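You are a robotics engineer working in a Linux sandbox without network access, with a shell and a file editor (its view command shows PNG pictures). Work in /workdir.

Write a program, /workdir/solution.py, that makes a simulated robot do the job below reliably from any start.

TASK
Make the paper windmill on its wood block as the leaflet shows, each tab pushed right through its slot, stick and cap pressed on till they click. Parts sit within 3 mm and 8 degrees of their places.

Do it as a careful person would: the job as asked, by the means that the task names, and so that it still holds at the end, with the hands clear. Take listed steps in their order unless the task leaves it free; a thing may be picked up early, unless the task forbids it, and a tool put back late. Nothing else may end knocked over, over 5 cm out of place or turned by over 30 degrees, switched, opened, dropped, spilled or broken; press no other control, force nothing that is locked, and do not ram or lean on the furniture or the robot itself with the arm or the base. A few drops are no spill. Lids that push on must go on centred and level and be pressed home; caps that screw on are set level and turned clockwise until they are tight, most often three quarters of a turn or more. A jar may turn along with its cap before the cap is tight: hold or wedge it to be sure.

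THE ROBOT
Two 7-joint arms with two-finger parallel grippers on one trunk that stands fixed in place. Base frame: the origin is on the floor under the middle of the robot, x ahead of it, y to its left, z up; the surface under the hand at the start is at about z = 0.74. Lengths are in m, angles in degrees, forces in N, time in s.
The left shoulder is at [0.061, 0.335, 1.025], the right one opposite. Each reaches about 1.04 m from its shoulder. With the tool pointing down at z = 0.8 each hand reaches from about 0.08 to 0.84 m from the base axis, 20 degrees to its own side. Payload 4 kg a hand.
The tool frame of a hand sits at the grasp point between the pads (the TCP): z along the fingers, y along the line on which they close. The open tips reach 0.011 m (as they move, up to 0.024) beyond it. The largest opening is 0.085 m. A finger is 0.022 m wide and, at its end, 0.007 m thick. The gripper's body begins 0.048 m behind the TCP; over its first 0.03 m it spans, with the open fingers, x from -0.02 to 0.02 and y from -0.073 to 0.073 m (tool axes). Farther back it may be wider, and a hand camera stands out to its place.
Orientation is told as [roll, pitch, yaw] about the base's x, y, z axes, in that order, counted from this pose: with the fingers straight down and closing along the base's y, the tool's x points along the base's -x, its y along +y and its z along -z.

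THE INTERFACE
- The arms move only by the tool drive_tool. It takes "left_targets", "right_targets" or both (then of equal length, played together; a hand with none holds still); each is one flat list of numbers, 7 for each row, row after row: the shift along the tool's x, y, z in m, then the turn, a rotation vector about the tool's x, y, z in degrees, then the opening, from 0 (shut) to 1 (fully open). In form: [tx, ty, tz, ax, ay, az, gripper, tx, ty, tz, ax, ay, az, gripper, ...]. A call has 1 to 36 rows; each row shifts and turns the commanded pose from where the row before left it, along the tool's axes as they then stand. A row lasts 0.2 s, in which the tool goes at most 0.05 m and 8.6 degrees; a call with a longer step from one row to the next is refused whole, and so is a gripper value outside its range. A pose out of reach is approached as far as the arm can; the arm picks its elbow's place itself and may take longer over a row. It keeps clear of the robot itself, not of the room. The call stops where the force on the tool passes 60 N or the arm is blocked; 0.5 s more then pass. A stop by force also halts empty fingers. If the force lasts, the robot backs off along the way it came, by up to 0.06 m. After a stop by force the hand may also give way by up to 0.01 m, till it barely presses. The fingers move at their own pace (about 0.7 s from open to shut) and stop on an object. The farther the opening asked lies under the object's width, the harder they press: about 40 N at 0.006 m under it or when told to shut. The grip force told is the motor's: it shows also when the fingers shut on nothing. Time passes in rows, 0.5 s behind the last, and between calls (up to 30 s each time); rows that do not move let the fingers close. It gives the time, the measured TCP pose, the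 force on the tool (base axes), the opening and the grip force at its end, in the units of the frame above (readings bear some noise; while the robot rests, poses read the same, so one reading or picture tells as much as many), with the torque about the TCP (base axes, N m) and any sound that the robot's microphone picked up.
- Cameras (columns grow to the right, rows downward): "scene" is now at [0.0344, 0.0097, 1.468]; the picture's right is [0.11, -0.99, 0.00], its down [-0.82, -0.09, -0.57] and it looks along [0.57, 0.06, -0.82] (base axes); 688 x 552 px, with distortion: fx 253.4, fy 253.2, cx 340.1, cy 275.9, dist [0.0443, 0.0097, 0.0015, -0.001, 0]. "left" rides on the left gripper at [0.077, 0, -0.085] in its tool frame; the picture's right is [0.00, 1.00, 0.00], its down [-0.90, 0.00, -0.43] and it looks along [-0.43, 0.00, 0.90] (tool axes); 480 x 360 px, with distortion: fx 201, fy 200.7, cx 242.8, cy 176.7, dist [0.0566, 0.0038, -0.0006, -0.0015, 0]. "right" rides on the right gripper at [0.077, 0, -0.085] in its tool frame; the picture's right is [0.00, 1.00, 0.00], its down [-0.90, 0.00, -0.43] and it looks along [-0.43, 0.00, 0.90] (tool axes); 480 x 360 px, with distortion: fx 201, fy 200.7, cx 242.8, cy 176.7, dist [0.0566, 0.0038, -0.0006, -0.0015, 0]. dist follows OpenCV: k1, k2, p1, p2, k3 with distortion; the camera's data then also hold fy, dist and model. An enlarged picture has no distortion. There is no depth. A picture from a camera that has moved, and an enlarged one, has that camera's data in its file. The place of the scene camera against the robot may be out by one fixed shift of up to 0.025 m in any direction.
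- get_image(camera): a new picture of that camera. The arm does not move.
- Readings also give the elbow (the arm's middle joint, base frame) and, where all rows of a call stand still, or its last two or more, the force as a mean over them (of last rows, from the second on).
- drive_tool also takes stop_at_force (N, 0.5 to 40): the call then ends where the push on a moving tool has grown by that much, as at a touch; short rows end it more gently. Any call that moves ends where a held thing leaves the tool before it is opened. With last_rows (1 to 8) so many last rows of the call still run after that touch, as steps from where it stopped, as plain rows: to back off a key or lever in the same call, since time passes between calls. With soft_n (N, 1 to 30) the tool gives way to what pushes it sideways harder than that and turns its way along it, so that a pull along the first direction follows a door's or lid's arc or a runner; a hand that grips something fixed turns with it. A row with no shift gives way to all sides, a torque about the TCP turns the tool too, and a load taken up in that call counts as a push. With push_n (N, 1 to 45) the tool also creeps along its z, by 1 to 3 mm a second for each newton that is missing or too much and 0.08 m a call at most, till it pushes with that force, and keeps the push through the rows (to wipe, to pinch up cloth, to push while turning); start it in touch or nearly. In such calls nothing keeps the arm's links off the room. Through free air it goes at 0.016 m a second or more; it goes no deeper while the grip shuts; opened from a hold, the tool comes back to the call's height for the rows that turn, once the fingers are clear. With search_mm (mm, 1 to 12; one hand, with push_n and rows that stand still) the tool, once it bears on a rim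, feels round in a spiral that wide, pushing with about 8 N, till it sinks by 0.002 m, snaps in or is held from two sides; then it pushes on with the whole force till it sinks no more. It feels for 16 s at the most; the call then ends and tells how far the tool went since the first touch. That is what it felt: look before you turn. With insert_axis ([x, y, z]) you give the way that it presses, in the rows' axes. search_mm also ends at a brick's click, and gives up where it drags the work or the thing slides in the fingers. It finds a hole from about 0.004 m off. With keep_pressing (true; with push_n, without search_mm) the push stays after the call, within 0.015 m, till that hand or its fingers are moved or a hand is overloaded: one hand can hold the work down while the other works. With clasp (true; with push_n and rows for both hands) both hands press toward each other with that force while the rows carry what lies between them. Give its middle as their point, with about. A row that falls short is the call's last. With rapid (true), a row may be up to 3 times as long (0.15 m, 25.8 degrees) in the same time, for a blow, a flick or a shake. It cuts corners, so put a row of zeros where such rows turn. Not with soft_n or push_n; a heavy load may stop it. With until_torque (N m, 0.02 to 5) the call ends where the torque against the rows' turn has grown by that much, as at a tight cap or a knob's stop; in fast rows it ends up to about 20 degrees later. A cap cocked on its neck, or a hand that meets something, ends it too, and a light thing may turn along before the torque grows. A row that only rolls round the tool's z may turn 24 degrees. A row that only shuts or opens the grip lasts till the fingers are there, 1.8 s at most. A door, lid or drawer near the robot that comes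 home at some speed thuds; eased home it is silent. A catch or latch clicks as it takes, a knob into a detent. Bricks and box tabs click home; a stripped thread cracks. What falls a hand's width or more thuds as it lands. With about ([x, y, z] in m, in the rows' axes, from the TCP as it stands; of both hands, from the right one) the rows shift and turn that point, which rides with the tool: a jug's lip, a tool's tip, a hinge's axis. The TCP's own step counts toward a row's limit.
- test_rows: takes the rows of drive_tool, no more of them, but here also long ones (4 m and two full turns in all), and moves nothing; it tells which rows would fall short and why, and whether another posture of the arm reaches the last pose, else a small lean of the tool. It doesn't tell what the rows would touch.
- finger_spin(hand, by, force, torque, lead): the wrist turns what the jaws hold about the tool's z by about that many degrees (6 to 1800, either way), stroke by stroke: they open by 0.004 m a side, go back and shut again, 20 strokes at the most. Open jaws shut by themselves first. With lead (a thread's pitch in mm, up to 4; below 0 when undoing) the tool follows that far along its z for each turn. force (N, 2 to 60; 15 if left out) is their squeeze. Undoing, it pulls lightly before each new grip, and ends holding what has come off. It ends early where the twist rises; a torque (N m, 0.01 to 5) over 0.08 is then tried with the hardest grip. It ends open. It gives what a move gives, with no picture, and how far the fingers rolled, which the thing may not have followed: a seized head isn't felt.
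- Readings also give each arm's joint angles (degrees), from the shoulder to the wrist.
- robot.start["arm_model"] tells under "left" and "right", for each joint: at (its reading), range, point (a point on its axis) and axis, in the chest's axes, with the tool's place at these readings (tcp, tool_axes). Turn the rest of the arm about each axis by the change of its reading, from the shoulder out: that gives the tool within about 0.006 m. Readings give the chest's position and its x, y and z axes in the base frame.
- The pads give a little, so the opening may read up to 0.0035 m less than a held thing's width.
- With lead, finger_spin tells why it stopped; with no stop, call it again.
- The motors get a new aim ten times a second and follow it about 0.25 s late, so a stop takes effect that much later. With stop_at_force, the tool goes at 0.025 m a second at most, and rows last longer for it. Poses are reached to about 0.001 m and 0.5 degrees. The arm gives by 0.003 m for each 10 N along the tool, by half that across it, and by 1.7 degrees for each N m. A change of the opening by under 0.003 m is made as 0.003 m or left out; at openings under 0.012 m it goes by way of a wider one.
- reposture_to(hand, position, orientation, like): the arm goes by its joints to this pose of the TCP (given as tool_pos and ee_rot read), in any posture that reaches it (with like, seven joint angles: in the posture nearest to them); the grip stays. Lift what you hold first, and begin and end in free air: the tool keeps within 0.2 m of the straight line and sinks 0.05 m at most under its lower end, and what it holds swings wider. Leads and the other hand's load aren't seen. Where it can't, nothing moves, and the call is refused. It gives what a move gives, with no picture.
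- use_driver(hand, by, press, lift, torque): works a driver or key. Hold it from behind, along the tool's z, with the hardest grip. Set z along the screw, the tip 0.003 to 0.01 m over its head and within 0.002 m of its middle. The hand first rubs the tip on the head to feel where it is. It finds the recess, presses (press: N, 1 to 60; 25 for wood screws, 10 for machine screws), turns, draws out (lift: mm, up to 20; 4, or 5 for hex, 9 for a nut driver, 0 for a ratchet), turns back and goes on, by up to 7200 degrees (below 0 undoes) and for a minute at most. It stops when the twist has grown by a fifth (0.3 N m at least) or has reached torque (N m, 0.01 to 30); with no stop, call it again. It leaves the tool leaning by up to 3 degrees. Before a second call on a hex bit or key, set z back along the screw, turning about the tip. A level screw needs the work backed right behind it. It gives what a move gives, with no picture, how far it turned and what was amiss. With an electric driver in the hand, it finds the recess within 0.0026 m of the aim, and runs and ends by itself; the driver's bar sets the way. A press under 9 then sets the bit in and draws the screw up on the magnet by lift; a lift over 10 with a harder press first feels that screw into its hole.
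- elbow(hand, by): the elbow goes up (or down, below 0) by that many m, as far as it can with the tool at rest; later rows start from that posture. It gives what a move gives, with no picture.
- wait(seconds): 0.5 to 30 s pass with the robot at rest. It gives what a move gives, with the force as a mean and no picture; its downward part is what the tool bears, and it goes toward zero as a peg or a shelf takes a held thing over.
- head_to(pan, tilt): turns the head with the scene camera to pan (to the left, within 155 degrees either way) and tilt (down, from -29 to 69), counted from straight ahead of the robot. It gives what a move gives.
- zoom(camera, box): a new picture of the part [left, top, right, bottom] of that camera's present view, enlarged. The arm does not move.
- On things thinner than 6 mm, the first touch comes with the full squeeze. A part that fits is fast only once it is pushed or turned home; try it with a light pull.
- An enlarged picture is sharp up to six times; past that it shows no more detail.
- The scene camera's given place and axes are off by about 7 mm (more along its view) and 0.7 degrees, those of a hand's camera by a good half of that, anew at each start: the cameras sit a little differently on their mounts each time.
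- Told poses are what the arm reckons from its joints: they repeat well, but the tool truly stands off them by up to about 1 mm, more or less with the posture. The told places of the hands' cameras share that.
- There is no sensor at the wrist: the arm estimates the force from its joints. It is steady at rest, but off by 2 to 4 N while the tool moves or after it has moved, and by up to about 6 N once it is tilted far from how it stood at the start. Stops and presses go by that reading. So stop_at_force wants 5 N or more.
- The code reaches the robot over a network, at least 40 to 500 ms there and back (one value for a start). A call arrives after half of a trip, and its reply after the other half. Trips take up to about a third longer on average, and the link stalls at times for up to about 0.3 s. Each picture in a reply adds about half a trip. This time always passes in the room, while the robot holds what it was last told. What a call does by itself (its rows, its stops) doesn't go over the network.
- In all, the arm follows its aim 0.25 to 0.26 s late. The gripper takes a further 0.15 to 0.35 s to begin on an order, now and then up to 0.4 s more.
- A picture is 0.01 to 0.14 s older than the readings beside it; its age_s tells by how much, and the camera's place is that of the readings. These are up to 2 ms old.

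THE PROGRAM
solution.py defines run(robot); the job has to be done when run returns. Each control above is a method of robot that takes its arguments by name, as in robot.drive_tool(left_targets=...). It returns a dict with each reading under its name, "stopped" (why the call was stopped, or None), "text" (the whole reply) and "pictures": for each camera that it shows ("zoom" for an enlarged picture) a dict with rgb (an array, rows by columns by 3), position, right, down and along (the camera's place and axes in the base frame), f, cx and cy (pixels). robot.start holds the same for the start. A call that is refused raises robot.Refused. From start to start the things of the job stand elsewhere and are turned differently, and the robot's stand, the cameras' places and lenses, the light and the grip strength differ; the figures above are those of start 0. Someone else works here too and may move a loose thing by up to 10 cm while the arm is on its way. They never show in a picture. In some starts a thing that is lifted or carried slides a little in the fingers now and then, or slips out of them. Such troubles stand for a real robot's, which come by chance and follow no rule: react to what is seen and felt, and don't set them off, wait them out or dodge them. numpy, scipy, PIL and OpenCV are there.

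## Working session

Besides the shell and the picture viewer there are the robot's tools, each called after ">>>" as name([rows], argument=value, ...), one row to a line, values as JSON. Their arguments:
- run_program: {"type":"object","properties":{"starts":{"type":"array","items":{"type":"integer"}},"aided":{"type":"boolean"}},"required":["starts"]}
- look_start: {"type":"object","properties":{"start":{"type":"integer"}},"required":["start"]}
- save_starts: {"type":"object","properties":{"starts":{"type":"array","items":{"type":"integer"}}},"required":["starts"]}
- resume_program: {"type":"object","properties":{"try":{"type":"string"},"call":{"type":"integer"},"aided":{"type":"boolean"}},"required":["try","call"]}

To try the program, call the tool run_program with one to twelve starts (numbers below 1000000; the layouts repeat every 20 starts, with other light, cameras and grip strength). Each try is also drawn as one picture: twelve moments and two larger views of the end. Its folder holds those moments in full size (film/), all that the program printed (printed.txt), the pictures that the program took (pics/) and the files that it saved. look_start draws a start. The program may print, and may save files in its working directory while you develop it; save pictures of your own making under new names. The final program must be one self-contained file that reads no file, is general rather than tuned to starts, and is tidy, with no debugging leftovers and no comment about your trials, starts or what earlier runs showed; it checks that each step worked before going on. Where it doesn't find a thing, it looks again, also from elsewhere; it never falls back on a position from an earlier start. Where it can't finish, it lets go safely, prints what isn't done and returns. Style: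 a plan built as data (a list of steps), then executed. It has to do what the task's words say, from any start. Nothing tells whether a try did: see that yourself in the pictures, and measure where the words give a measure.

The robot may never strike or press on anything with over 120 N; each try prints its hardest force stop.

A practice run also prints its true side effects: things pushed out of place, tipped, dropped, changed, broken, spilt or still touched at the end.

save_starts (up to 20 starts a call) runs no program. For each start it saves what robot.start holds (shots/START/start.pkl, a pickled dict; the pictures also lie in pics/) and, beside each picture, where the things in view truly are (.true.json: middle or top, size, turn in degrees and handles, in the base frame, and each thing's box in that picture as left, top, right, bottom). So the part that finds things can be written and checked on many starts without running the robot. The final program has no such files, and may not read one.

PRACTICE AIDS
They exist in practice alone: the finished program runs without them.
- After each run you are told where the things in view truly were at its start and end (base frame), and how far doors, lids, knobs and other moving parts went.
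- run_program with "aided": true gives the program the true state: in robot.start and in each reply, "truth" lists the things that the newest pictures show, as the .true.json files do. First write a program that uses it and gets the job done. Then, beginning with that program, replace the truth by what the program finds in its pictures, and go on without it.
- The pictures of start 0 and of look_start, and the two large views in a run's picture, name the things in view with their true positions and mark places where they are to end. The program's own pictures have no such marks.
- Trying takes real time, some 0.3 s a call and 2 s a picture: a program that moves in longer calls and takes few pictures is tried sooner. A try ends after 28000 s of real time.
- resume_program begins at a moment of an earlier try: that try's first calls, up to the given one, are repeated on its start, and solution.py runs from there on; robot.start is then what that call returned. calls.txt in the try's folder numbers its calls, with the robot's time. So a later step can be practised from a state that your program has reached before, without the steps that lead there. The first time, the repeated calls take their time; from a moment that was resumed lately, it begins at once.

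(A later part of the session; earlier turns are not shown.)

>>> run_program(starts=[62,63,66,67,73,75,64,65], aided=true)

```text
start 62: the program ran to its end; ended at 245 s after 129 calls; force stops 0; side effects: none; picture: runs/045_start62/film.png
truly, at the start (base frame, m): hub bead middle [0.635, 0.386, 0.757], turned 134.0 degrees; hub bead middle [0.579, 0.26, 0.757], turned 127.0 degrees; windmill card middle [0.475, 0.115, 0.776], turned -45.0 degrees; pinned stick middle [0.477, 0.28, 0.781], turned 0.0 degrees; pin cap middle [0.56, 0.339, 0.76], turned 87.0 degrees; windmill card fourth tip middle [0.421, 0.029, 0.776], turned to -0.0 degrees (shut 149.0, open 0.0); windmill card second tip middle [0.529, 0.202, 0.776], turned to -0.0 degrees (shut 149.0, open 0.0); windmill card fourth vane middle [0.461, 0.043, 0.776], turned to -0.0 degrees (shut 80.0, open 0.0); windmill card second vane middle [0.489, 0.187, 0.776], turned to -0.0 degrees (shut 80.0, open 0.0); paper windmill board middle [0.475, -0.005, 0.765], turned -90.0 degrees; windmill card third vane middle [0.403, 0.129, 0.776], turned to -0.0 degrees (shut 80.0, open 0.0); windmill card third tip middle [0.389, 0.169, 0.776], turned to -0.0 degrees (shut 149.0, open 0.0); windmill card first tip middle [0.561, 0.061, 0.776], turned to -0.0 degrees (shut 149.0, open 0.0); windmill card first vane middle [0.547, 0.101, 0.776], turned to -0.0 degrees (shut 80.0, open 0.0); bamboo handle middle [0.475, -0.298, 0.791], turned -90.0 degrees
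truly, at the end (base frame, m): hub bead middle [0.474, -0.125, 0.799], turned 122.0 degrees; hub bead middle [0.579, 0.26, 0.757], turned 127.0 degrees; windmill card middle [0.474, -0.126, 0.806], turned -54.0 degrees; pinned stick middle [0.475, -0.187, 0.809], turned -90.0 degrees; pin cap middle [0.56, 0.339, 0.76], turned 87.0 degrees; bamboo handle middle [0.475, -0.298, 0.791], turned -90.0 degrees; windmill card first tip middle [0.551, -0.193, 0.806], turned to -0.0 degrees (shut 149.0, open 0.0); windmill card fourth vane middle [0.449, -0.194, 0.806], turned to 0.0 degrees (shut 80.0, open 0.0); windmill card second vane middle [0.5, -0.057, 0.806], turned to -0.3 degrees (shut 80.0, open 0.0); windmill card first vane middle [0.543, -0.151, 0.806], turned to -0.0 degrees (shut 80.0, open 0.0); windmill card fourth tip middle [0.407, -0.203, 0.806], turned to -0.0 degrees (shut 149.0, open 0.0); windmill card third vane middle [0.406, -0.101, 0.806], turned to -0.1 degrees (shut 80.0, open 0.0); windmill card third tip middle [0.398, -0.059, 0.806], turned to -0.0 degrees (shut 149.0, open 0.0); windmill card second tip middle [0.542, -0.049, 0.806], turned to -0.0 degrees (shut 149.0, open 0.0); paper windmill board middle [0.475, -0.005, 0.765], turned -90.0 degrees; paper windmill leaflet middle [0.853, -0.068, 0.873], turned -88.0 degrees
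truly, parts that move: windmill card fourth tip turns from 149 (shut) to 0 (open) degrees: -0 at the start, -0 to -0 on the way, -0 at the end; windmill card second tip turns from 149 (shut) to 0 (open) degrees: -0 at the start, -0 to -0 on the way, -0 at the end; windmill card fourth vane turns from 80 (shut) to 0 (open) degrees: -0 at the start, -0 to -0 on the way, 0 at the end; windmill card second vane turns from 80 (shut) to 0 (open) degrees: -0 at the start, -0.3 to -0 on the way, -0.3 at the end; windmill card third vane turns from 80 (shut) to 0 (open) degrees: -0 at the start, -0.1 to -0 on the way, -0.1 at the end; windmill card third tip turns from 149 (shut) to 0 (open) degrees: -0 at the start, -0 to -0 on the way, -0 at the end; windmill card first tip turns from 149 (shut) to 0 (open) degrees: -0 at the start, -0 to -0 on the way, -0 at the end; windmill card first vane turns from 80 (shut) to 0 (open) degrees: -0 at the start, -0 to -0 on the way, -0 at the end
DROP at [41. 81. 39.]
Trying to set the stick on the handle's pegs: the left hand was stopped on its way: stopped in row 2: the held thing left the tool.
DROP at [ 90.  30. 105.]
Trying to put the first bead on the pin: the left hand was stopped on its way: stopped in row 9: the held thing left the tool.
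FINISHED

start 63: the program ran to its end; ended at 232 s after 134 calls; force stops 0; side effects: none; picture: runs/045_start63/film.png
truly, at the start (base frame, m): hub bead middle [0.641, 0.412, 0.757], turned 18.0 degrees; hub bead middle [0.532, 0.241, 0.757], turned -145.0 degrees; windmill card middle [0.525, 0.115, 0.776], turned -45.0 degrees; pinned stick middle [0.527, 0.28, 0.781], turned 0.0 degrees; pin cap middle [0.644, 0.316, 0.76], turned 110.0 degrees; windmill card fourth tip middle [0.471, 0.029, 0.776], turned to -0.0 degrees (shut 149.0, open 0.0); windmill card fourth vane middle [0.511, 0.043, 0.776], turned to -0.0 degrees (shut 80.0, open 0.0); paper windmill board middle [0.525, -0.005, 0.765], turned -90.0 degrees; bamboo handle middle [0.525, -0.298, 0.791], turned -90.0 degrees; windmill card third vane middle [0.453, 0.129, 0.776], turned to -0.0 degrees (shut 80.0, open 0.0); windmill card first tip middle [0.611, 0.061, 0.776], turned to -0.0 degrees (shut 149.0, open 0.0); windmill card first vane middle [0.597, 0.101, 0.776], turned to -0.0 degrees (shut 80.0, open 0.0); windmill card third tip middle [0.439, 0.169, 0.776], turned to -0.0 degrees (shut 149.0, open 0.0); windmill card second vane middle [0.539, 0.187, 0.776], turned to -0.0 degrees (shut 80.0, open 0.0); windmill card second tip middle [0.579, 0.201, 0.776], turned to -0.0 degrees (shut 149.0, open 0.0)
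truly, at the end (base frame, m): hub bead middle [0.525, -0.124, 0.799], turned -14.0 degrees; hub bead middle [0.532, 0.241, 0.757], turned -145.0 degrees; windmill card middle [0.525, -0.125, 0.806], turned -54.0 degrees; pinned stick middle [0.525, -0.187, 0.809], turned -90.0 degrees; pin cap middle [0.644, 0.316, 0.76], turned 110.0 degrees; bamboo handle middle [0.525, -0.298, 0.791], turned -90.0 degrees; windmill card first tip middle [0.603, -0.192, 0.806], turned to -0.0 degrees (shut 149.0, open 0.0); windmill card fourth vane middle [0.501, -0.194, 0.806], turned to -0.0 degrees (shut 80.0, open 0.0); windmill card first vane middle [0.594, -0.15, 0.806], turned to 0.3 degrees (shut 80.0, open 0.0); windmill card fourth tip middle [0.459, -0.202, 0.806], turned to -0.0 degrees (shut 149.0, open 0.0); windmill card second vane middle [0.55, -0.056, 0.806], turned to 0.1 degrees (shut 80.0, open 0.0); windmill card third vane middle [0.457, -0.1, 0.806], turned to -0.0 degrees (shut 80.0, open 0.0); windmill card third tip middle [0.448, -0.058, 0.806], turned to -0.0 degrees (shut 149.0, open 0.0); windmill card second tip middle [0.592, -0.048, 0.806], turned to -0.0 degrees (shut 149.0, open 0.0); paper windmill board middle [0.525, -0.005, 0.765], turned -90.0 degrees; paper windmill leaflet middle [0.885, -0.107, 0.873], turned -78.0 degrees
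truly, parts that move: windmill card fourth tip turns from 149 (shut) to 0 (open) degrees: -0 at the start, -0 to -0 on the way, -0 at the end; windmill card fourth vane turns from 80 (shut) to 0 (open) degrees: -0 at the start, -0 to -0 on the way, -0 at the end; windmill card third vane turns from 80 (shut) to 0 (open) degrees: -0 at the start, -0 to -0 on the way, -0 at the end; windmill card first tip turns from 149 (shut) to 0 (open) degrees: -0 at the start, -0 to -0 on the way, -0 at the end; windmill card first vane turns from 80 (shut) to 0 (open) degrees: -0 at the start, -0 to 0.3 on the way, 0.3 at the end; windmill card third tip turns from 149 (shut) to 0 (open) degrees: -0 at the start, -0 to -0 on the way, -0 at the end; windmill card second vane turns from 80 (shut) to 0 (open) degrees: -0 at the start, -0 to 0.1 on the way, 0.1 at the end; windmill card second tip turns from 149 (shut) to 0 (open) degrees: -0 at the start, -0 to -0 on the way, -0 at the end
DROP at [ 40. -47.  40.]
Trying to set the stick on the handle's pegs: the left hand was stopped on its way: stopped in row 5: the held thing left the tool.
   call 46 stopped in row 11 (left hand): the force on the tool changed by as much as was asked; the 
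DROP at [ 58.   4. 106.]
Trying to put the first bead on the pin: the left hand was stopped on its way: stopped in row 9: the held thing left the tool.
FINISHED

start 66: the program ran to its end; ended at 300 s after 152 calls; force stops 0; side effects: none; picture: runs/045_start66/film.png
truly, at the start (base frame, m): hub bead middle [0.5, 0.129, 0.757], turned -145.0 degrees; hub bead middle [0.546, 0.309, 0.757], turned 146.0 degrees; windmill card middle [0.525, 0.015, 0.776], turned -45.0 degrees; pinned stick middle [0.527, 0.18, 0.781], turned 0.0 degrees; pin cap middle [0.624, 0.265, 0.76], turned 149.0 degrees; windmill card fourth tip middle [0.471, -0.071, 0.776], turned to -0.0 degrees (shut 149.0, open 0.0); windmill card fourth vane middle [0.511, -0.057, 0.776], turned to -0.0 degrees (shut 80.0, open 0.0); windmill card third vane middle [0.453, 0.029, 0.776], turned to -0.0 degrees (shut 80.0, open 0.0); windmill card third tip middle [0.439, 0.069, 0.776], turned to -0.0 degrees (shut 149.0, open 0.0); paper windmill board middle [0.525, -0.105, 0.765], turned -90.0 degrees; windmill card second vane middle [0.539, 0.087, 0.776], turned to -0.0 degrees (shut 80.0, open 0.0); windmill card second tip middle [0.579, 0.102, 0.776], turned to -0.0 degrees (shut 149.0, open 0.0); windmill card first tip middle [0.611, -0.039, 0.776], turned to -0.0 degrees (shut 149.0, open 0.0); windmill card first vane middle [0.597, 0.001, 0.776], turned to -0.0 degrees (shut 80.0, open 0.0)
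truly, at the end (base frame, m): hub bead middle [0.526, -0.225, 0.799], turned 32.0 degrees; hub bead middle [0.434, -0.149, 0.757], turned 118.0 degrees; windmill card middle [0.526, -0.225, 0.806], turned -54.0 degrees; pinned stick middle [0.525, -0.287, 0.809], turned -90.0 degrees; pin cap middle [0.624, 0.265, 0.76], turned 149.0 degrees; bamboo handle middle [0.525, -0.398, 0.791], turned -90.0 degrees; windmill card first tip middle [0.602, -0.292, 0.806], turned to -0.0 degrees (shut 149.0, open 0.0); windmill card fourth vane middle [0.5, -0.294, 0.806], turned to 0.9 degrees (shut 80.0, open 0.0); windmill card first vane middle [0.594, -0.25, 0.806], turned to 0.1 degrees (shut 80.0, open 0.0); windmill card fourth tip middle [0.458, -0.302, 0.807], turned to -0.0 degrees (shut 149.0, open 0.0); windmill card second vane middle [0.551, -0.156, 0.806], turned to -1.1 degrees (shut 80.0, open 0.0); windmill card third vane middle [0.457, -0.2, 0.806], turned to -0.2 degrees (shut 80.0, open 0.0); windmill card third tip middle [0.449, -0.158, 0.806], turned to -0.0 degrees (shut 149.0, open 0.0); windmill card second tip middle [0.593, -0.148, 0.805], turned to -0.0 degrees (shut 149.0, open 0.0); paper windmill board middle [0.525, -0.105, 0.765], turned -90.0 degrees; paper windmill leaflet middle [0.885, -0.114, 0.873], turned -82.0 degrees
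truly, parts that move: windmill card fourth tip turns from 149 (shut) to 0 (open) degrees: -0 at the start, -0 to -0 on the way, -0 at the end; windmill card fourth vane turns from 80 (shut) to 0 (open) degrees: -0 at the start, -0 to 2.4 on the way, 0.9 at the end; windmill card third vane turns from 80 (shut) to 0 (open) degrees: -0 at the start, -0.3 to -0 on the way, -0.2 at the end; windmill card third tip turns from 149 (shut) to 0 (open) degrees: -0 at the start, -0 to -0 on the way, -0 at the end; windmill card second vane turns from 80 (shut) to 0 (open) degrees: -0 at the start, -1.6 to -0 on the way, -1.1 at the end; windmill card second tip turns from 149 (shut) to 0 (open) degrees: -0 at the start, -0 to -0 on the way, -0 at the end; windmill card first tip turns from 149 (shut) to 0 (open) degrees: -0 at the start, -0 to -0 on the way, -0 at the end; windmill card first vane turns from 80 (shut) to 0 (open) degrees: -0 at the start, -0 to 0.1 on the way, 0.1 at the end
DROP at [39. -3. 39.]
Trying to set the stick on the handle's pegs: the left hand was stopped on its way: stopped in row 4: the held thing left the tool.
DROP at [ 13. -17. 104.]
Trying to put the first bead on the pin: the left hand was stopped on its way: stopped in row 13: the held thing left the tool.
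FINISHED

start 67: the program ran to its end; ended at 217 s after 124 calls; force stops 0; side effects: none; picture: runs/045_start67/film.png
truly, at the start (base frame, m): hub bead middle [0.555, 0.21, 0.757], turned 135.0 degrees; hub bead middle [0.298, 0.191, 0.757], turned -135.0 degrees; windmill card middle [0.425, 0.115, 0.776], turned -45.0 degrees; pinned stick middle [0.427, 0.28, 0.781], turned 0.0 degrees; pin cap middle [0.521, 0.399, 0.76], turned -20.0 degrees; windmill card fourth vane middle [0.411, 0.043, 0.776], turned to -0.0 degrees (shut 80.0, open 0.0); windmill card fourth tip middle [0.371, 0.029, 0.776], turned to -0.0 degrees (shut 149.0, open 0.0); paper windmill board middle [0.425, -0.005, 0.765], turned -90.0 degrees; windmill card first tip middle [0.511, 0.061, 0.776], turned to -0.0 degrees (shut 149.0, open 0.0); windmill card first vane middle [0.497, 0.101, 0.776], turned to -0.0 degrees (shut 80.0, open 0.0); bamboo handle middle [0.425, -0.298, 0.791], turned -90.0 degrees; windmill card third vane middle [0.353, 0.129, 0.776], turned to -0.0 degrees (shut 80.0, open 0.0); paper windmill leaflet middle [0.739, -0.017, 0.873], turned -97.0 degrees; windmill card second vane middle [0.439, 0.187, 0.776], turned to -0.0 degrees (shut 80.0, open 0.0); windmill card third tip middle [0.339, 0.169, 0.776], turned to -0.0 degrees (shut 149.0, open 0.0); windmill card second tip middle [0.479, 0.202, 0.776], turned to -0.0 degrees (shut 149.0, open 0.0)
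truly, at the end (base frame, m): hub bead middle [0.426, -0.125, 0.799], turned 13.0 degrees; hub bead middle [0.298, 0.191, 0.757], turned -135.0 degrees; windmill card middle [0.425, -0.125, 0.806], turned -47.0 degrees; pinned stick middle [0.425, -0.187, 0.809], turned -90.0 degrees; pin cap middle [0.521, 0.399, 0.76], turned -20.0 degrees; bamboo handle middle [0.425, -0.298, 0.791], turned -90.0 degrees; windmill card fourth vane middle [0.409, -0.196, 0.806], turned to -0.0 degrees (shut 80.0, open 0.0); windmill card first tip middle [0.51, -0.182, 0.806], turned to -0.0 degrees (shut 149.0, open 0.0); windmill card fourth tip middle [0.368, -0.21, 0.806], turned to -0.0 degrees (shut 149.0, open 0.0); windmill card second vane middle [0.442, -0.054, 0.806], turned to -0.2 degrees (shut 80.0, open 0.0); windmill card third vane middle [0.354, -0.108, 0.806], turned to -0.1 degrees (shut 80.0, open 0.0); windmill card first vane middle [0.497, -0.142, 0.806], turned to -0.1 degrees (shut 80.0, open 0.0); windmill card second tip middle [0.483, -0.04, 0.806], turned to -0.0 degrees (shut 149.0, open 0.0); windmill card third tip middle [0.341, -0.068, 0.806], turned to -0.0 degrees (shut 149.0, open 0.0); paper windmill board middle [0.425, -0.005, 0.765], turned -90.0 degrees; paper windmill leaflet middle [0.739, -0.017, 0.873], turned -97.0 degrees
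truly, parts that move: windmill card fourth vane turns from 80 (shut) to 0 (open) degrees: -0 at the start, -0 to -0 on the way, -0 at the end; windmill card fourth tip turns from 149 (shut) to 0 (open) degrees: -0 at the start, -0 to -0 on the way, -0 at the end; windmill card first tip turns from 149 (shut) to 0 (open) degrees: -0 at the start, -0 to -0 on the way, -0 at the end; windmill card first vane turns from 80 (shut) to 0 (open) degrees: -0 at the start, -0.1 to -0 on the way, -0.1 at the end; windmill card third vane turns from 80 (shut) to 0 (open) degrees: -0 at the start, -0.1 to -0 on the way, -0.1 at the end; windmill card second vane turns from 80 (shut) to 0 (open) degrees: -0 at the start, -0.3 to -0 on the way, -0.2 at the end; windmill card third tip turns from 149 (shut) to 0 (open) degrees: -0 at the start, -0 to -0 on the way, -0 at the end; windmill card second tip turns from 149 (shut) to 0 (open) degrees: -0 at the start, -0 to -0 on the way, -0 at the end
DROP at [42. 79. 39.]
Trying to set the stick on the handle's pegs: the left hand was stopped on its way: stopped in row 2: the held thing left the tool.
DROP at [137.  99.  43.]
Trying to put the first bead on the pin: the left hand was stopped on its way: stopped in row 0: the held thing left the tool.
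FINISHED

start 73: the program ran to its end; ended at 233 s after 124 calls; force stops 0; side effects: none; picture: runs/045_start73/film.png
truly, at the start (base frame, m): hub bead middle [0.454, 0.387, 0.757], turned 140.0 degrees; hub bead middle [0.719, 0.405, 0.757], turned -89.0 degrees; windmill card middle [0.575, 0.115, 0.776], turned -45.0 degrees; pinned stick middle [0.577, 0.28, 0.781], turned 0.0 degrees; pin cap middle [0.686, 0.336, 0.76], turned -21.0 degrees; windmill card fourth tip middle [0.521, 0.029, 0.776], turned to -0.0 degrees (shut 149.0, open 0.0); windmill card fourth vane middle [0.561, 0.043, 0.776], turned to -0.0 degrees (shut 80.0, open 0.0); windmill card third vane middle [0.503, 0.129, 0.776], turned to -0.0 degrees (shut 80.0, open 0.0); windmill card third tip middle [0.489, 0.169, 0.776], turned to -0.0 degrees (shut 149.0, open 0.0); paper windmill board middle [0.575, -0.005, 0.765], turned -90.0 degrees
truly, at the end (base frame, m): hub bead middle [0.454, 0.387, 0.757], turned 140.0 degrees; hub bead middle [0.576, -0.125, 0.799], turned -120.0 degrees; windmill card middle [0.576, -0.125, 0.806], turned -50.0 degrees; pinned stick middle [0.575, -0.187, 0.809], turned -90.0 degrees; pin cap middle [0.686, 0.336, 0.76], turned -21.0 degrees; bamboo handle middle [0.575, -0.298, 0.791], turned -90.0 degrees; windmill card first tip middle [0.657, -0.187, 0.806], turned to -0.0 degrees (shut 149.0, open 0.0); windmill card fourth vane middle [0.555, -0.196, 0.806], turned to 0.0 degrees (shut 80.0, open 0.0); windmill card fourth tip middle [0.514, -0.207, 0.806], turned to -0.0 degrees (shut 149.0, open 0.0); windmill card first vane middle [0.646, -0.146, 0.806], turned to -0.0 degrees (shut 80.0, open 0.0);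 windmill card second vane middle [0.596, -0.055, 0.806], turned to -0.4 degrees (shut 80.0, open 0.0); windmill card third vane middle [0.505, -0.105, 0.806], turned to -0.0 degrees (shut 80.0, open 0.0); windmill card third tip middle [0.494, -0.064, 0.806], turned to -0.0 degrees (shut 149.0, open 0.0); windmill card second tip middle [0.637, -0.044, 0.806], turned to -0.0 degrees (shut 149.0, open 0.0); paper windmill board middle [0.575, -0.005, 0.765], turned -90.0 degrees; paper windmill leaflet middle [0.915, -0.087, 0.873], turned -77.0 degrees
truly, parts that move: windmill card fourth tip turns from 149 (shut) to 0 (open) degrees: -0 at the start, -0 to -0 on the way, -0 at the end; windmill card fourth vane turns from 80 (shut) to 0 (open) degrees: -0 at the start, -0 to -0 on the way, 0 at the end; windmill card third vane turns from 80 (shut) to 0 (open) degrees: -0 at the start, -0 to -0 on the way, -0 at the end; windmill card third tip turns from 149 (shut) to 0 (open) degrees: -0 at the start, -0 to -0 on the way, -0 at the end; windmill card second vane turns from 80 (shut) to 0 (open) degrees: -0 at the start, -0.7 to -0 on the way, -0.4 at the end; windmill card second tip turns from 149 (shut) to 0 (open) degrees: -0 at the start, -0 to -0 on the way, -0 at the end; windmill card first vane turns from 80 (shut) to 0 (open) degrees: -0 at the start, -0 to -0 on the way, -0 at the end; windmill card first tip turns from 149 (shut) to 0 (open) degrees: -0 at the start, -0 to -0 on the way, -0 at the end
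DROP at [41. 81. 39.]
Trying to set the stick on the handle's pegs: the left hand was stopped on its way: stopped in row 2: the held thing left the tool.
DROP at [ 84.  41. 105.]
Trying to put the first bead on the pin: the left hand was stopped on its way: stopped in row 8: the held thing left the tool.
FINISHED

start 75: the program ran to its end; ended at 269 s after 150 calls; force stops 0; side effects: none; picture: runs/045_start75/film.png
truly, at the start (base frame, m): hub bead middle [0.504, 0.248, 0.757], turned -136.0 degrees; hub bead middle [0.321, 0.152, 0.757], turned -20.0 degrees; windmill card middle [0.425, 0.015, 0.776], turned -45.0 degrees; pinned stick middle [0.427, 0.18, 0.781], turned 0.0 degrees; pin cap middle [0.527, 0.299, 0.76], turned 151.0 degrees; windmill card fourth tip middle [0.371, -0.071, 0.776], turned to -0.0 degrees (shut 149.0, open 0.0); windmill card fourth vane middle [0.411, -0.057, 0.776], turned to -0.0 degrees (shut 80.0, open 0.0); windmill card third vane middle [0.353, 0.029, 0.776], turned to -0.0 degrees (shut 80.0, open 0.0); windmill card second tip middle [0.479, 0.102, 0.776], turned to -0.0 degrees (shut 149.0, open 0.0); windmill card third tip middle [0.339, 0.069, 0.776], turned to -0.0 degrees (shut 149.0, open 0.0); windmill card first vane middle [0.497, 0.001, 0.776], turned to -0.0 degrees (shut 80.0, open 0.0); windmill card first tip middle [0.511, -0.039, 0.776], turned to -0.0 degrees (shut 149.0, open 0.0); windmill card second vane middle [0.439, 0.087, 0.776], turned to -0.0 degrees (shut 80.0, open 0.0); paper windmill board middle [0.425, -0.105, 0.765], turned -90.0 degrees
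truly, at the end (base frame, m): hub bead middle [0.337, -0.146, 0.757], turned 119.0 degrees; hub bead middle [0.426, -0.224, 0.799], turned 79.0 degrees; windmill card middle [0.426, -0.225, 0.806], turned -54.0 degrees; pinned stick middle [0.426, -0.287, 0.809], turned -90.0 degrees; pin cap middle [0.527, 0.299, 0.76], turned 151.0 degrees; bamboo handle middle [0.425, -0.398, 0.791], turned -90.0 degrees; windmill card first tip middle [0.503, -0.293, 0.806], turned to -0.0 degrees (shut 149.0, open 0.0); windmill card fourth vane middle [0.401, -0.294, 0.806], turned to -0.0 degrees (shut 80.0, open 0.0); windmill card first vane middle [0.495, -0.251, 0.806], turned to -0.0 degrees (shut 80.0, open 0.0); windmill card fourth tip middle [0.359, -0.301, 0.806], turned to -0.0 degrees (shut 149.0, open 0.0); windmill card second vane middle [0.452, -0.157, 0.806], turned to -0.0 degrees (shut 80.0, open 0.0); windmill card third vane middle [0.358, -0.199, 0.806], turned to -0.1 degrees (shut 80.0, open 0.0); windmill card third tip middle [0.35, -0.157, 0.806], turned to -0.0 degrees (shut 149.0, open 0.0); windmill card second tip middle [0.494, -0.149, 0.806], turned to -0.0 degrees (shut 149.0, open 0.0); paper windmill board middle [0.425, -0.105, 0.765], turned -90.0 degrees; paper windmill leaflet middle [0.74, -0.165, 0.873], turned -85.0 degrees
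truly, parts that move: windmill card fourth tip turns from 149 (shut) to 0 (open) degrees: -0 at the start, -0 to -0 on the way, -0 at the end; windmill card fourth vane turns from 80 (shut) to 0 (open) degrees: -0 at the start, -0 to -0 on the way, -0 at the end; windmill card third vane turns from 80 (shut) to 0 (open) degrees: -0 at the start, -0.1 to -0 on the way, -0.1 at the end; windmill card second tip turns from 149 (shut) to 0 (open) degrees: -0 at the start, -0 to -0 on the way, -0 at the end; windmill card third tip turns from 149 (shut) to 0 (open) degrees: -0 at the start, -0 to -0 on the way, -0 at the end; windmill card first vane turns from 80 (shut) to 0 (open) degrees: -0 at the start, -0 to -0 on the way, -0 at the end; windmill card first tip turns from 149 (shut) to 0 (open) degrees: -0 at the start, -0 to -0 on the way, -0 at the end; windmill card second vane turns from 80 (shut) to 0 (open) degrees: -0 at the start, -0 to -0 on the way, -0 at the end
DROP at [ 40. -90.  39.]
Trying to set the stick on the handle's pegs: the left hand was stopped on its way: stopped in row 6: the held thing left the tool.
DROP at [ 41. -17. 106.]
Trying to put the first bead on the pin: the left hand was stopped on its way: stopped in row 12: the held thing left the tool.
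   call 88 stopped in row 10 (left hand): the arm was blocked (upper arm on something outside); the c
Trying to put the first bead on the pin: the left hand was stopped on its way: stopped in row 10 (left hand): the arm was blocked (upper arm on something outside); the commanded pose is now the measured one.
FINISHED

start 64: the program ran to its end; ended at 264 s after 140 calls; force stops 0; side effects: none; picture: runs/045_start64/film.png
truly, at the start (base frame, m): hub bead middle [0.46, 0.38, 0.757], turned -51.0 degrees; hub bead middle [0.402, 0.241, 0.757], turned 129.0 degrees; windmill card middle [0.425, 0.115, 0.776], turned -45.0 degrees; pinned stick middle [0.427, 0.28, 0.781], turned 0.0 degrees; pin cap middle [0.491, 0.447, 0.749], turned -54.0 degrees; windmill card fourth tip middle [0.371, 0.029, 0.776], turned to -0.0 degrees (shut 149.0, open 0.0); windmill card fourth vane middle [0.411, 0.043, 0.776], turned to -0.0 degrees (shut 80.0, open 0.0); windmill card third vane middle [0.353, 0.129, 0.776], turned to -0.0 degrees (shut 80.0, open 0.0); windmill card first tip middle [0.511, 0.061, 0.776], turned to -0.0 degrees (shut 149.0, open 0.0); paper windmill board middle [0.425, -0.005, 0.765], turned -90.0 degrees; windmill card first vane middle [0.497, 0.101, 0.776], turned to -0.0 degrees (shut 80.0, open 0.0); windmill card third tip middle [0.339, 0.169, 0.776], turned to -0.0 degrees (shut 149.0, open 0.0); windmill card second vane middle [0.439, 0.187, 0.776], turned to -0.0 degrees (shut 80.0, open 0.0); windmill card second tip middle [0.479, 0.201, 0.776], turned to -0.0 degrees (shut 149.0, open 0.0); bamboo handle middle [0.425, -0.298, 0.791], turned -90.0 degrees; paper windmill leaflet middle [0.748, -0.047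, 0.873], turned -88.0 degrees
truly, at the end (base frame, m): hub bead middle [0.425, -0.126, 0.799], turned 122.0 degrees; hub bead middle [0.402, 0.241, 0.757], turned 129.0 degrees; windmill card middle [0.425, -0.126, 0.806], turned -55.0 degrees; pinned stick middle [0.425, -0.187, 0.809], turned -90.0 degrees; pin cap middle [0.491, 0.447, 0.749], turned -54.0 degrees; bamboo handle middle [0.425, -0.298, 0.791], turned -90.0 degrees; windmill card first tip middle [0.501, -0.194, 0.806], turned to -0.0 degrees (shut 149.0, open 0.0); windmill card fourth vane middle [0.399, -0.194, 0.806], turned to -0.0 degrees (shut 80.0, open 0.0); windmill card first vane middle [0.493, -0.152, 0.806], turned to -0.0 degrees (shut 80.0, open 0.0); windmill card second vane middle [0.451, -0.057, 0.806], turned to -0.4 degrees (shut 80.0, open 0.0); windmill card fourth tip middle [0.357, -0.202, 0.806], turned to -0.0 degrees (shut 149.0, open 0.0); windmill card third vane middle [0.356, -0.099, 0.806], turned to -0.1 degrees (shut 80.0, open 0.0); windmill card second tip middle [0.493, -0.05, 0.806], turned to -0.0 degrees (shut 149.0, open 0.0); windmill card third tip middle [0.349, -0.057, 0.806], turned to -0.0 degrees (shut 149.0, open 0.0); paper windmill board middle [0.425, -0.005, 0.765], turned -90.0 degrees; paper windmill leaflet middle [0.748, -0.047, 0.873], turned -88.0 degrees
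truly, parts that move: windmill card fourth tip turns from 149 (shut) to 0 (open) degrees: -0 at the start, -0 to -0 on the way, -0 at the end; windmill card fourth vane turns from 80 (shut) to 0 (open) degrees: -0 at the start, -0 to -0 on the way, -0 at the end; windmill card third vane turns from 80 (shut) to 0 (open) degrees: -0 at the start, -0.1 to -0 on the way, -0.1 at the end; windmill card first tip turns from 149 (shut) to 0 (open) degrees: -0 at the start, -0 to -0 on the way, -0 at the end; windmill card first vane turns from 80 (shut) to 0 (open) degrees: -0 at the start, -0 to -0 on the way, -0 at the end; windmill card third tip turns from 149 (shut) to 0 (open) degrees: -0 at the start, -0 to -0 on the way, -0 at the end; windmill card second vane turns from 80 (shut) to 0 (open) degrees: -0 at the start, -0.6 to -0 on the way, -0.4 at the end; windmill card second tip turns from 149 (shut) to 0 (open) degrees: -0 at the start, -0 to -0 on the way, -0 at the end
DROP at [41. 80. 40.]
Trying to set the stick on the handle's pegs: the left hand was stopped on its way: stopped in row 2: the held thing left the tool.
   call 36 stopped in row 12 (left hand): the force on the tool changed by as much as was asked; the 
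DROP at [ 17.  28. 105.]
Trying to put the first bead on the pin: the left hand was stopped on its way: stopped in row 15: the held thing left the tool.
FINISHED

start 65: the program ran to its end; ended at 286 s after 155 calls; force stops 0; side effects: none; picture: runs/045_start65/film.png
truly, at the start (base frame, m): hub bead middle [0.543, 0.383, 0.748], turned -178.0 degrees; hub bead middle [0.64, 0.303, 0.757], turned 37.0 degrees; windmill card middle [0.575, 0.065, 0.776], turned -45.0 degrees; pinned stick middle [0.577, 0.23, 0.781], turned 0.0 degrees; pin cap middle [0.71, 0.324, 0.76], turned 125.0 degrees; windmill card fourth tip middle [0.521, -0.021, 0.776], turned to -0.0 degrees (shut 149.0, open 0.0); windmill card third vane middle [0.503, 0.079, 0.776], turned to -0.0 degrees (shut 80.0, open 0.0); windmill card fourth vane middle [0.561, -0.007, 0.776], turned to -0.0 degrees (shut 80.0, open 0.0); windmill card third tip middle [0.489, 0.119, 0.776], turned to -0.0 degrees (shut 149.0, open 0.0); paper windmill board middle [0.575, -0.055, 0.765], turned -90.0 degrees; windmill card second vane middle [0.589, 0.137, 0.776], turned to -0.0 degrees (shut 80.0, open 0.0); windmill card first vane middle [0.647, 0.051, 0.776], turned to -0.0 degrees (shut 80.0, open 0.0); windmill card first tip middle [0.661, 0.011, 0.776], turned to -0.0 degrees (shut 149.0, open 0.0); windmill card second tip middle [0.629, 0.151, 0.776], turned to -0.0 degrees (shut 149.0, open 0.0); bamboo handle middle [0.575, -0.348, 0.791], turned -90.0 degrees
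truly, at the end (base frame, m): hub bead middle [0.575, -0.175, 0.799], turned -104.0 degrees; hub bead middle [0.486, -0.095, 0.757], turned 97.0 degrees; windmill card middle [0.575, -0.176, 0.806], turned -53.0 degrees; pinned stick middle [0.575, -0.237, 0.809], turned -90.0 degrees; pin cap middle [0.71, 0.324, 0.76], turned 125.0 degrees; bamboo handle middle [0.575, -0.348, 0.791], turned -90.0 degrees; windmill card first tip middle [0.652, -0.242, 0.806], turned to -0.0 degrees (shut 149.0, open 0.0); windmill card fourth vane middle [0.55, -0.245, 0.806], turned to -0.0 degrees (shut 80.0, open 0.0); windmill card second vane middle [0.599, -0.107, 0.806], turned to -0.0 degrees (shut 80.0, open 0.0); windmill card first vane middle [0.644, -0.2, 0.806], turned to -0.0 degrees (shut 80.0, open 0.0); windmill card third vane middle [0.506, -0.151, 0.806], turned to -0.1 degrees (shut 80.0, open 0.0); windmill card fourth tip middle [0.509, -0.253, 0.806], turned to -0.0 degrees (shut 149.0, open 0.0); windmill card second tip middle [0.641, -0.098, 0.806], turned to -0.0 degrees (shut 149.0, open 0.0); windmill card third tip middle [0.497, -0.109, 0.806], turned to -0.0 degrees (shut 149.0, open 0.0); paper windmill board middle [0.575, -0.055, 0.765], turned -90.0 degrees; paper windmill leaflet middle [0.898, -0.128, 0.873], turned -95.0 degrees
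truly, parts that move: windmill card fourth tip turns from 149 (shut) to 0 (open) degrees: -0 at the start, -0 to -0 on the way, -0 at the end; windmill card third vane turns from 80 (shut) to 0 (open) degrees: -0 at the start, -0.1 to -0 on the way, -0.1 at the end; windmill card fourth vane turns from 80 (shut) to 0 (open) degrees: -0 at the start, -0 to -0 on the way, -0 at the end; windmill card third tip turns from 149 (shut) to 0 (open) degrees: -0 at the start, -0 to -0 on the way, -0 at the end; windmill card second vane turns from 80 (shut) to 0 (open) degrees: -0 at the start, -0 to -0 on the way, -0 at the end; windmill card first vane turns from 80 (shut) to 0 (open) degrees: -0 at the start, -0 to -0 on the way, -0 at the end; windmill card first tip turns from 149 (shut) to 0 (open) degrees: -0 at the start, -0 to -0 on the way, -0 at the end; windmill card second tip turns from 149 (shut) to 0 (open) degrees: -0 at the start, -0 to -0 on the way, -0 at the end
DROP at [ 40. -46.  40.]
Trying to set the stick on the handle's pegs: the left hand was stopped on its way: stopped in row 5: the held thing left the tool.
DROP at [ 33. -19. 105.]
Trying to put the first bead on the pin: the left hand was stopped on its way: stopped in row 9: the held thing left the tool.
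FINISHED
```

```bash
cd /workdir; wc -l src/*.py; cat dev/mk.sh; cat dev/t1.py; cat dev/dbg.py
```

```text
   15 src/a_head.py
  519 src/b_core.py
  343 src/c_vision.py
  430 src/d_job.py
  104 src/e_card.py
  280 src/f_fold.py
   69 src/z_plan.py
 1760 total
#!/bin/bash
# mk.sh TAIL [job.pkl|-] [FIRST] [LAST] -> solution.py with debug hooks
cd /workdir
cat src/*.py dev/dbg.py > solution.py
if [ -f "$2" ]; then echo "BLOB='$(base64 -w0 $2)'" >> solution.py; else echo "BLOB=None" >> solution.py; fi
echo "FIRST,LAST=${3:-0},${4:-99}" >> solution.py
cat $1 >> solution.py
python3 -m pyflakes solution.py 2>/dev/null | grep -v 'imported but' ; python3 -c "compile(open('/workdir/solution.py').read(),'s','exec')"
import traceback
_perform=perform
def run(robot):
    job=load_job(robot,BLOB) if BLOB else Job(robot)
    for i in range(FIRST,min(LAST,len(PLAN)-1)+1):
        TAG[0]='s%d'%i
        try: ok=perform(job,PLAN[i])
        except Exception: print(traceback.format_exc()[-700:]); return
        if not ok: print('NOT DONE',PLAN[i].what); return
        save_job(job,'s%d'%i)
    print('FINISHED')

# ---- development hooks (not part of the final program)
import pickle, os, time
from PIL import Image
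_count=[0]; TAG=['']
_call=Link.call
def _logged(self, control, **a):
    r=_call(self, control, **a); _count[0]+=1
    for k,p in (r.get('pictures') or {}).items():
        side=a.get('camera','scene')
        tool=Rotation.from_euler("xyz", self.readings[side+'_ee_rot'], degrees=True).as_matrix() @ DOWNWARD if side!='scene' else np.eye(3)
        os.makedirs('v',exist_ok=True)
        pickle.dump(dict(pic=p,tool=tool,side=side,read={k:v for k,v in self.readings.items() if k!='pictures'}),open('v/%03d_%s.pkl'%(_count[0],TAG[0]),'wb'))
    if control in ('drive_tool','reposture_to','elbow','wait'):
        R=self.readings
        with open('log.txt','a') as f:
            for h in ('left','right'):
                if h+'_targets' in a or a.get('hand')==h: print(_count[0],TAG[0],R['t'],h[0],len(a.get(h+'_targets',[]))//7,np.round(1000*np.array(R[h+'_tool_pos']),1),R[h+'_ee_rot'],'w',R[h+'_grip_width'],'F',R[h+'_wrist_force'],'J',np.round(R[h+'_joint angles']).astype(int),'E',np.round(1000*np.array(R[h+'_elbow'])).astype(int),r.get('stopped') or '',*[l for l in r['text'].splitlines() if l.startswith('heard')],file=f)
    if r.get('stopped'): print('   call',_count[0],r['stopped'][:90])
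    return r
Link.call=_logged
def truth(link,name,all=False):
    o=[t for t in link.readings.get('truth',[]) if t['name']==name]
    return o if all else (o[0] if o else None)
def state(h):
    r=h.link.readings
    print('  ',h.side,'t',r['t'],'tip',h.pose.tip.round(1),'w',round(h.width,1),'F',h.reading('wrist_force'),'J',h.reading('joint angles').round().astype(int))
np.set_printoptions(linewidth=200,suppress=True,precision=2)
def note(*a):
    with open('notes.txt','a') as f: print('#%d'%_count[0],*[round(float(x),2) if isinstance(x,(float,np.floating)) else x for x in a],file=f)
_print=print
def print(*a,**k):
    if 'file' not in k: note(*a)
    _print(*a,**k)
_settle=Hand.settle
def _s(self,goal):
    n=_count[0]; _settle(self,goal)
    if not self.is_at(goal,1.3): note('settle',_count[0]-n,self.pose.tip-goal.tip,rotvec_of(self.rot@goal.rot.T))
Hand.settle=_s
import base64
def save_job(job,name):
    d={k:(tuple(v) if isinstance(v,(Frame,Hold)) else v) for k,v in job.__dict__.items() if k not in('link','left','right','loose')}
    d={k:('F',v) if isinstance(job.__dict__[k],Frame) else ('V',v) for k,v in d.items()}
    d['_h']={h.side:(h.mount,h.gap,h.joints.__dict__) for h in (job.left,job.right)}; d['_p']=(job.left.pressing,job.right.pressing,job.link.clicks)
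    d['_pics']={k:{a:b for a,b in p.items() if a!='rgb'} for k,p in job.link.robot.start['pictures'].items()}
    d['_start']={k:job.link.robot.start[k] for k in ('arm_model','chest position')}; d['_n']=_count[0]; d['_read']={k:v for k,v in job.link.readings.items() if k!='pictures'}
    pickle.dump(d,open('job_%s.pkl'%name,'wb')); note('== saved',name,'t',job.link.readings['t'])
def load_job(robot,blob):
    d=pickle.loads(base64.b64decode(blob)); robot.start.update({**d.pop('_read'),**robot.start,**d.pop('_start')}); robot.start['pictures']=d.pop('_pics'); _count[0]=d.pop('_n')
    job=Job(robot); job.left.pressing,job.right.pressing,job.link.clicks=d.pop('_p',(False,False,0))
    for side,(m,g,j) in d.pop('_h').items(): h=getattr(job,side); h.mount,h.gap=m,g; h.joints.__dict__.update(j)
    for k,(t,v) in d.items(): setattr(job,k,Frame(*v) if t=='F' else v)
    return job
def hinges(job,tag):
    l=job.link.readings; d={t['name']:t for t in l.get('truth',[])}
    n=('first','second','third','fourth')[job.now]
    g=lambda k:d.get('windmill card %s %s'%(n,k),{}).get('now')
    c=d.get('windmill card',{})
    note(str(tag)[:14],*([g('vane'),g('tip'),'tilt',c.get('tilt')] if d else []),'F',round(float(np.linalg.norm(l['right_wrist_force'])),1),'clicks',job.link.clicks,'L',l['left_wrist_force'])
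```

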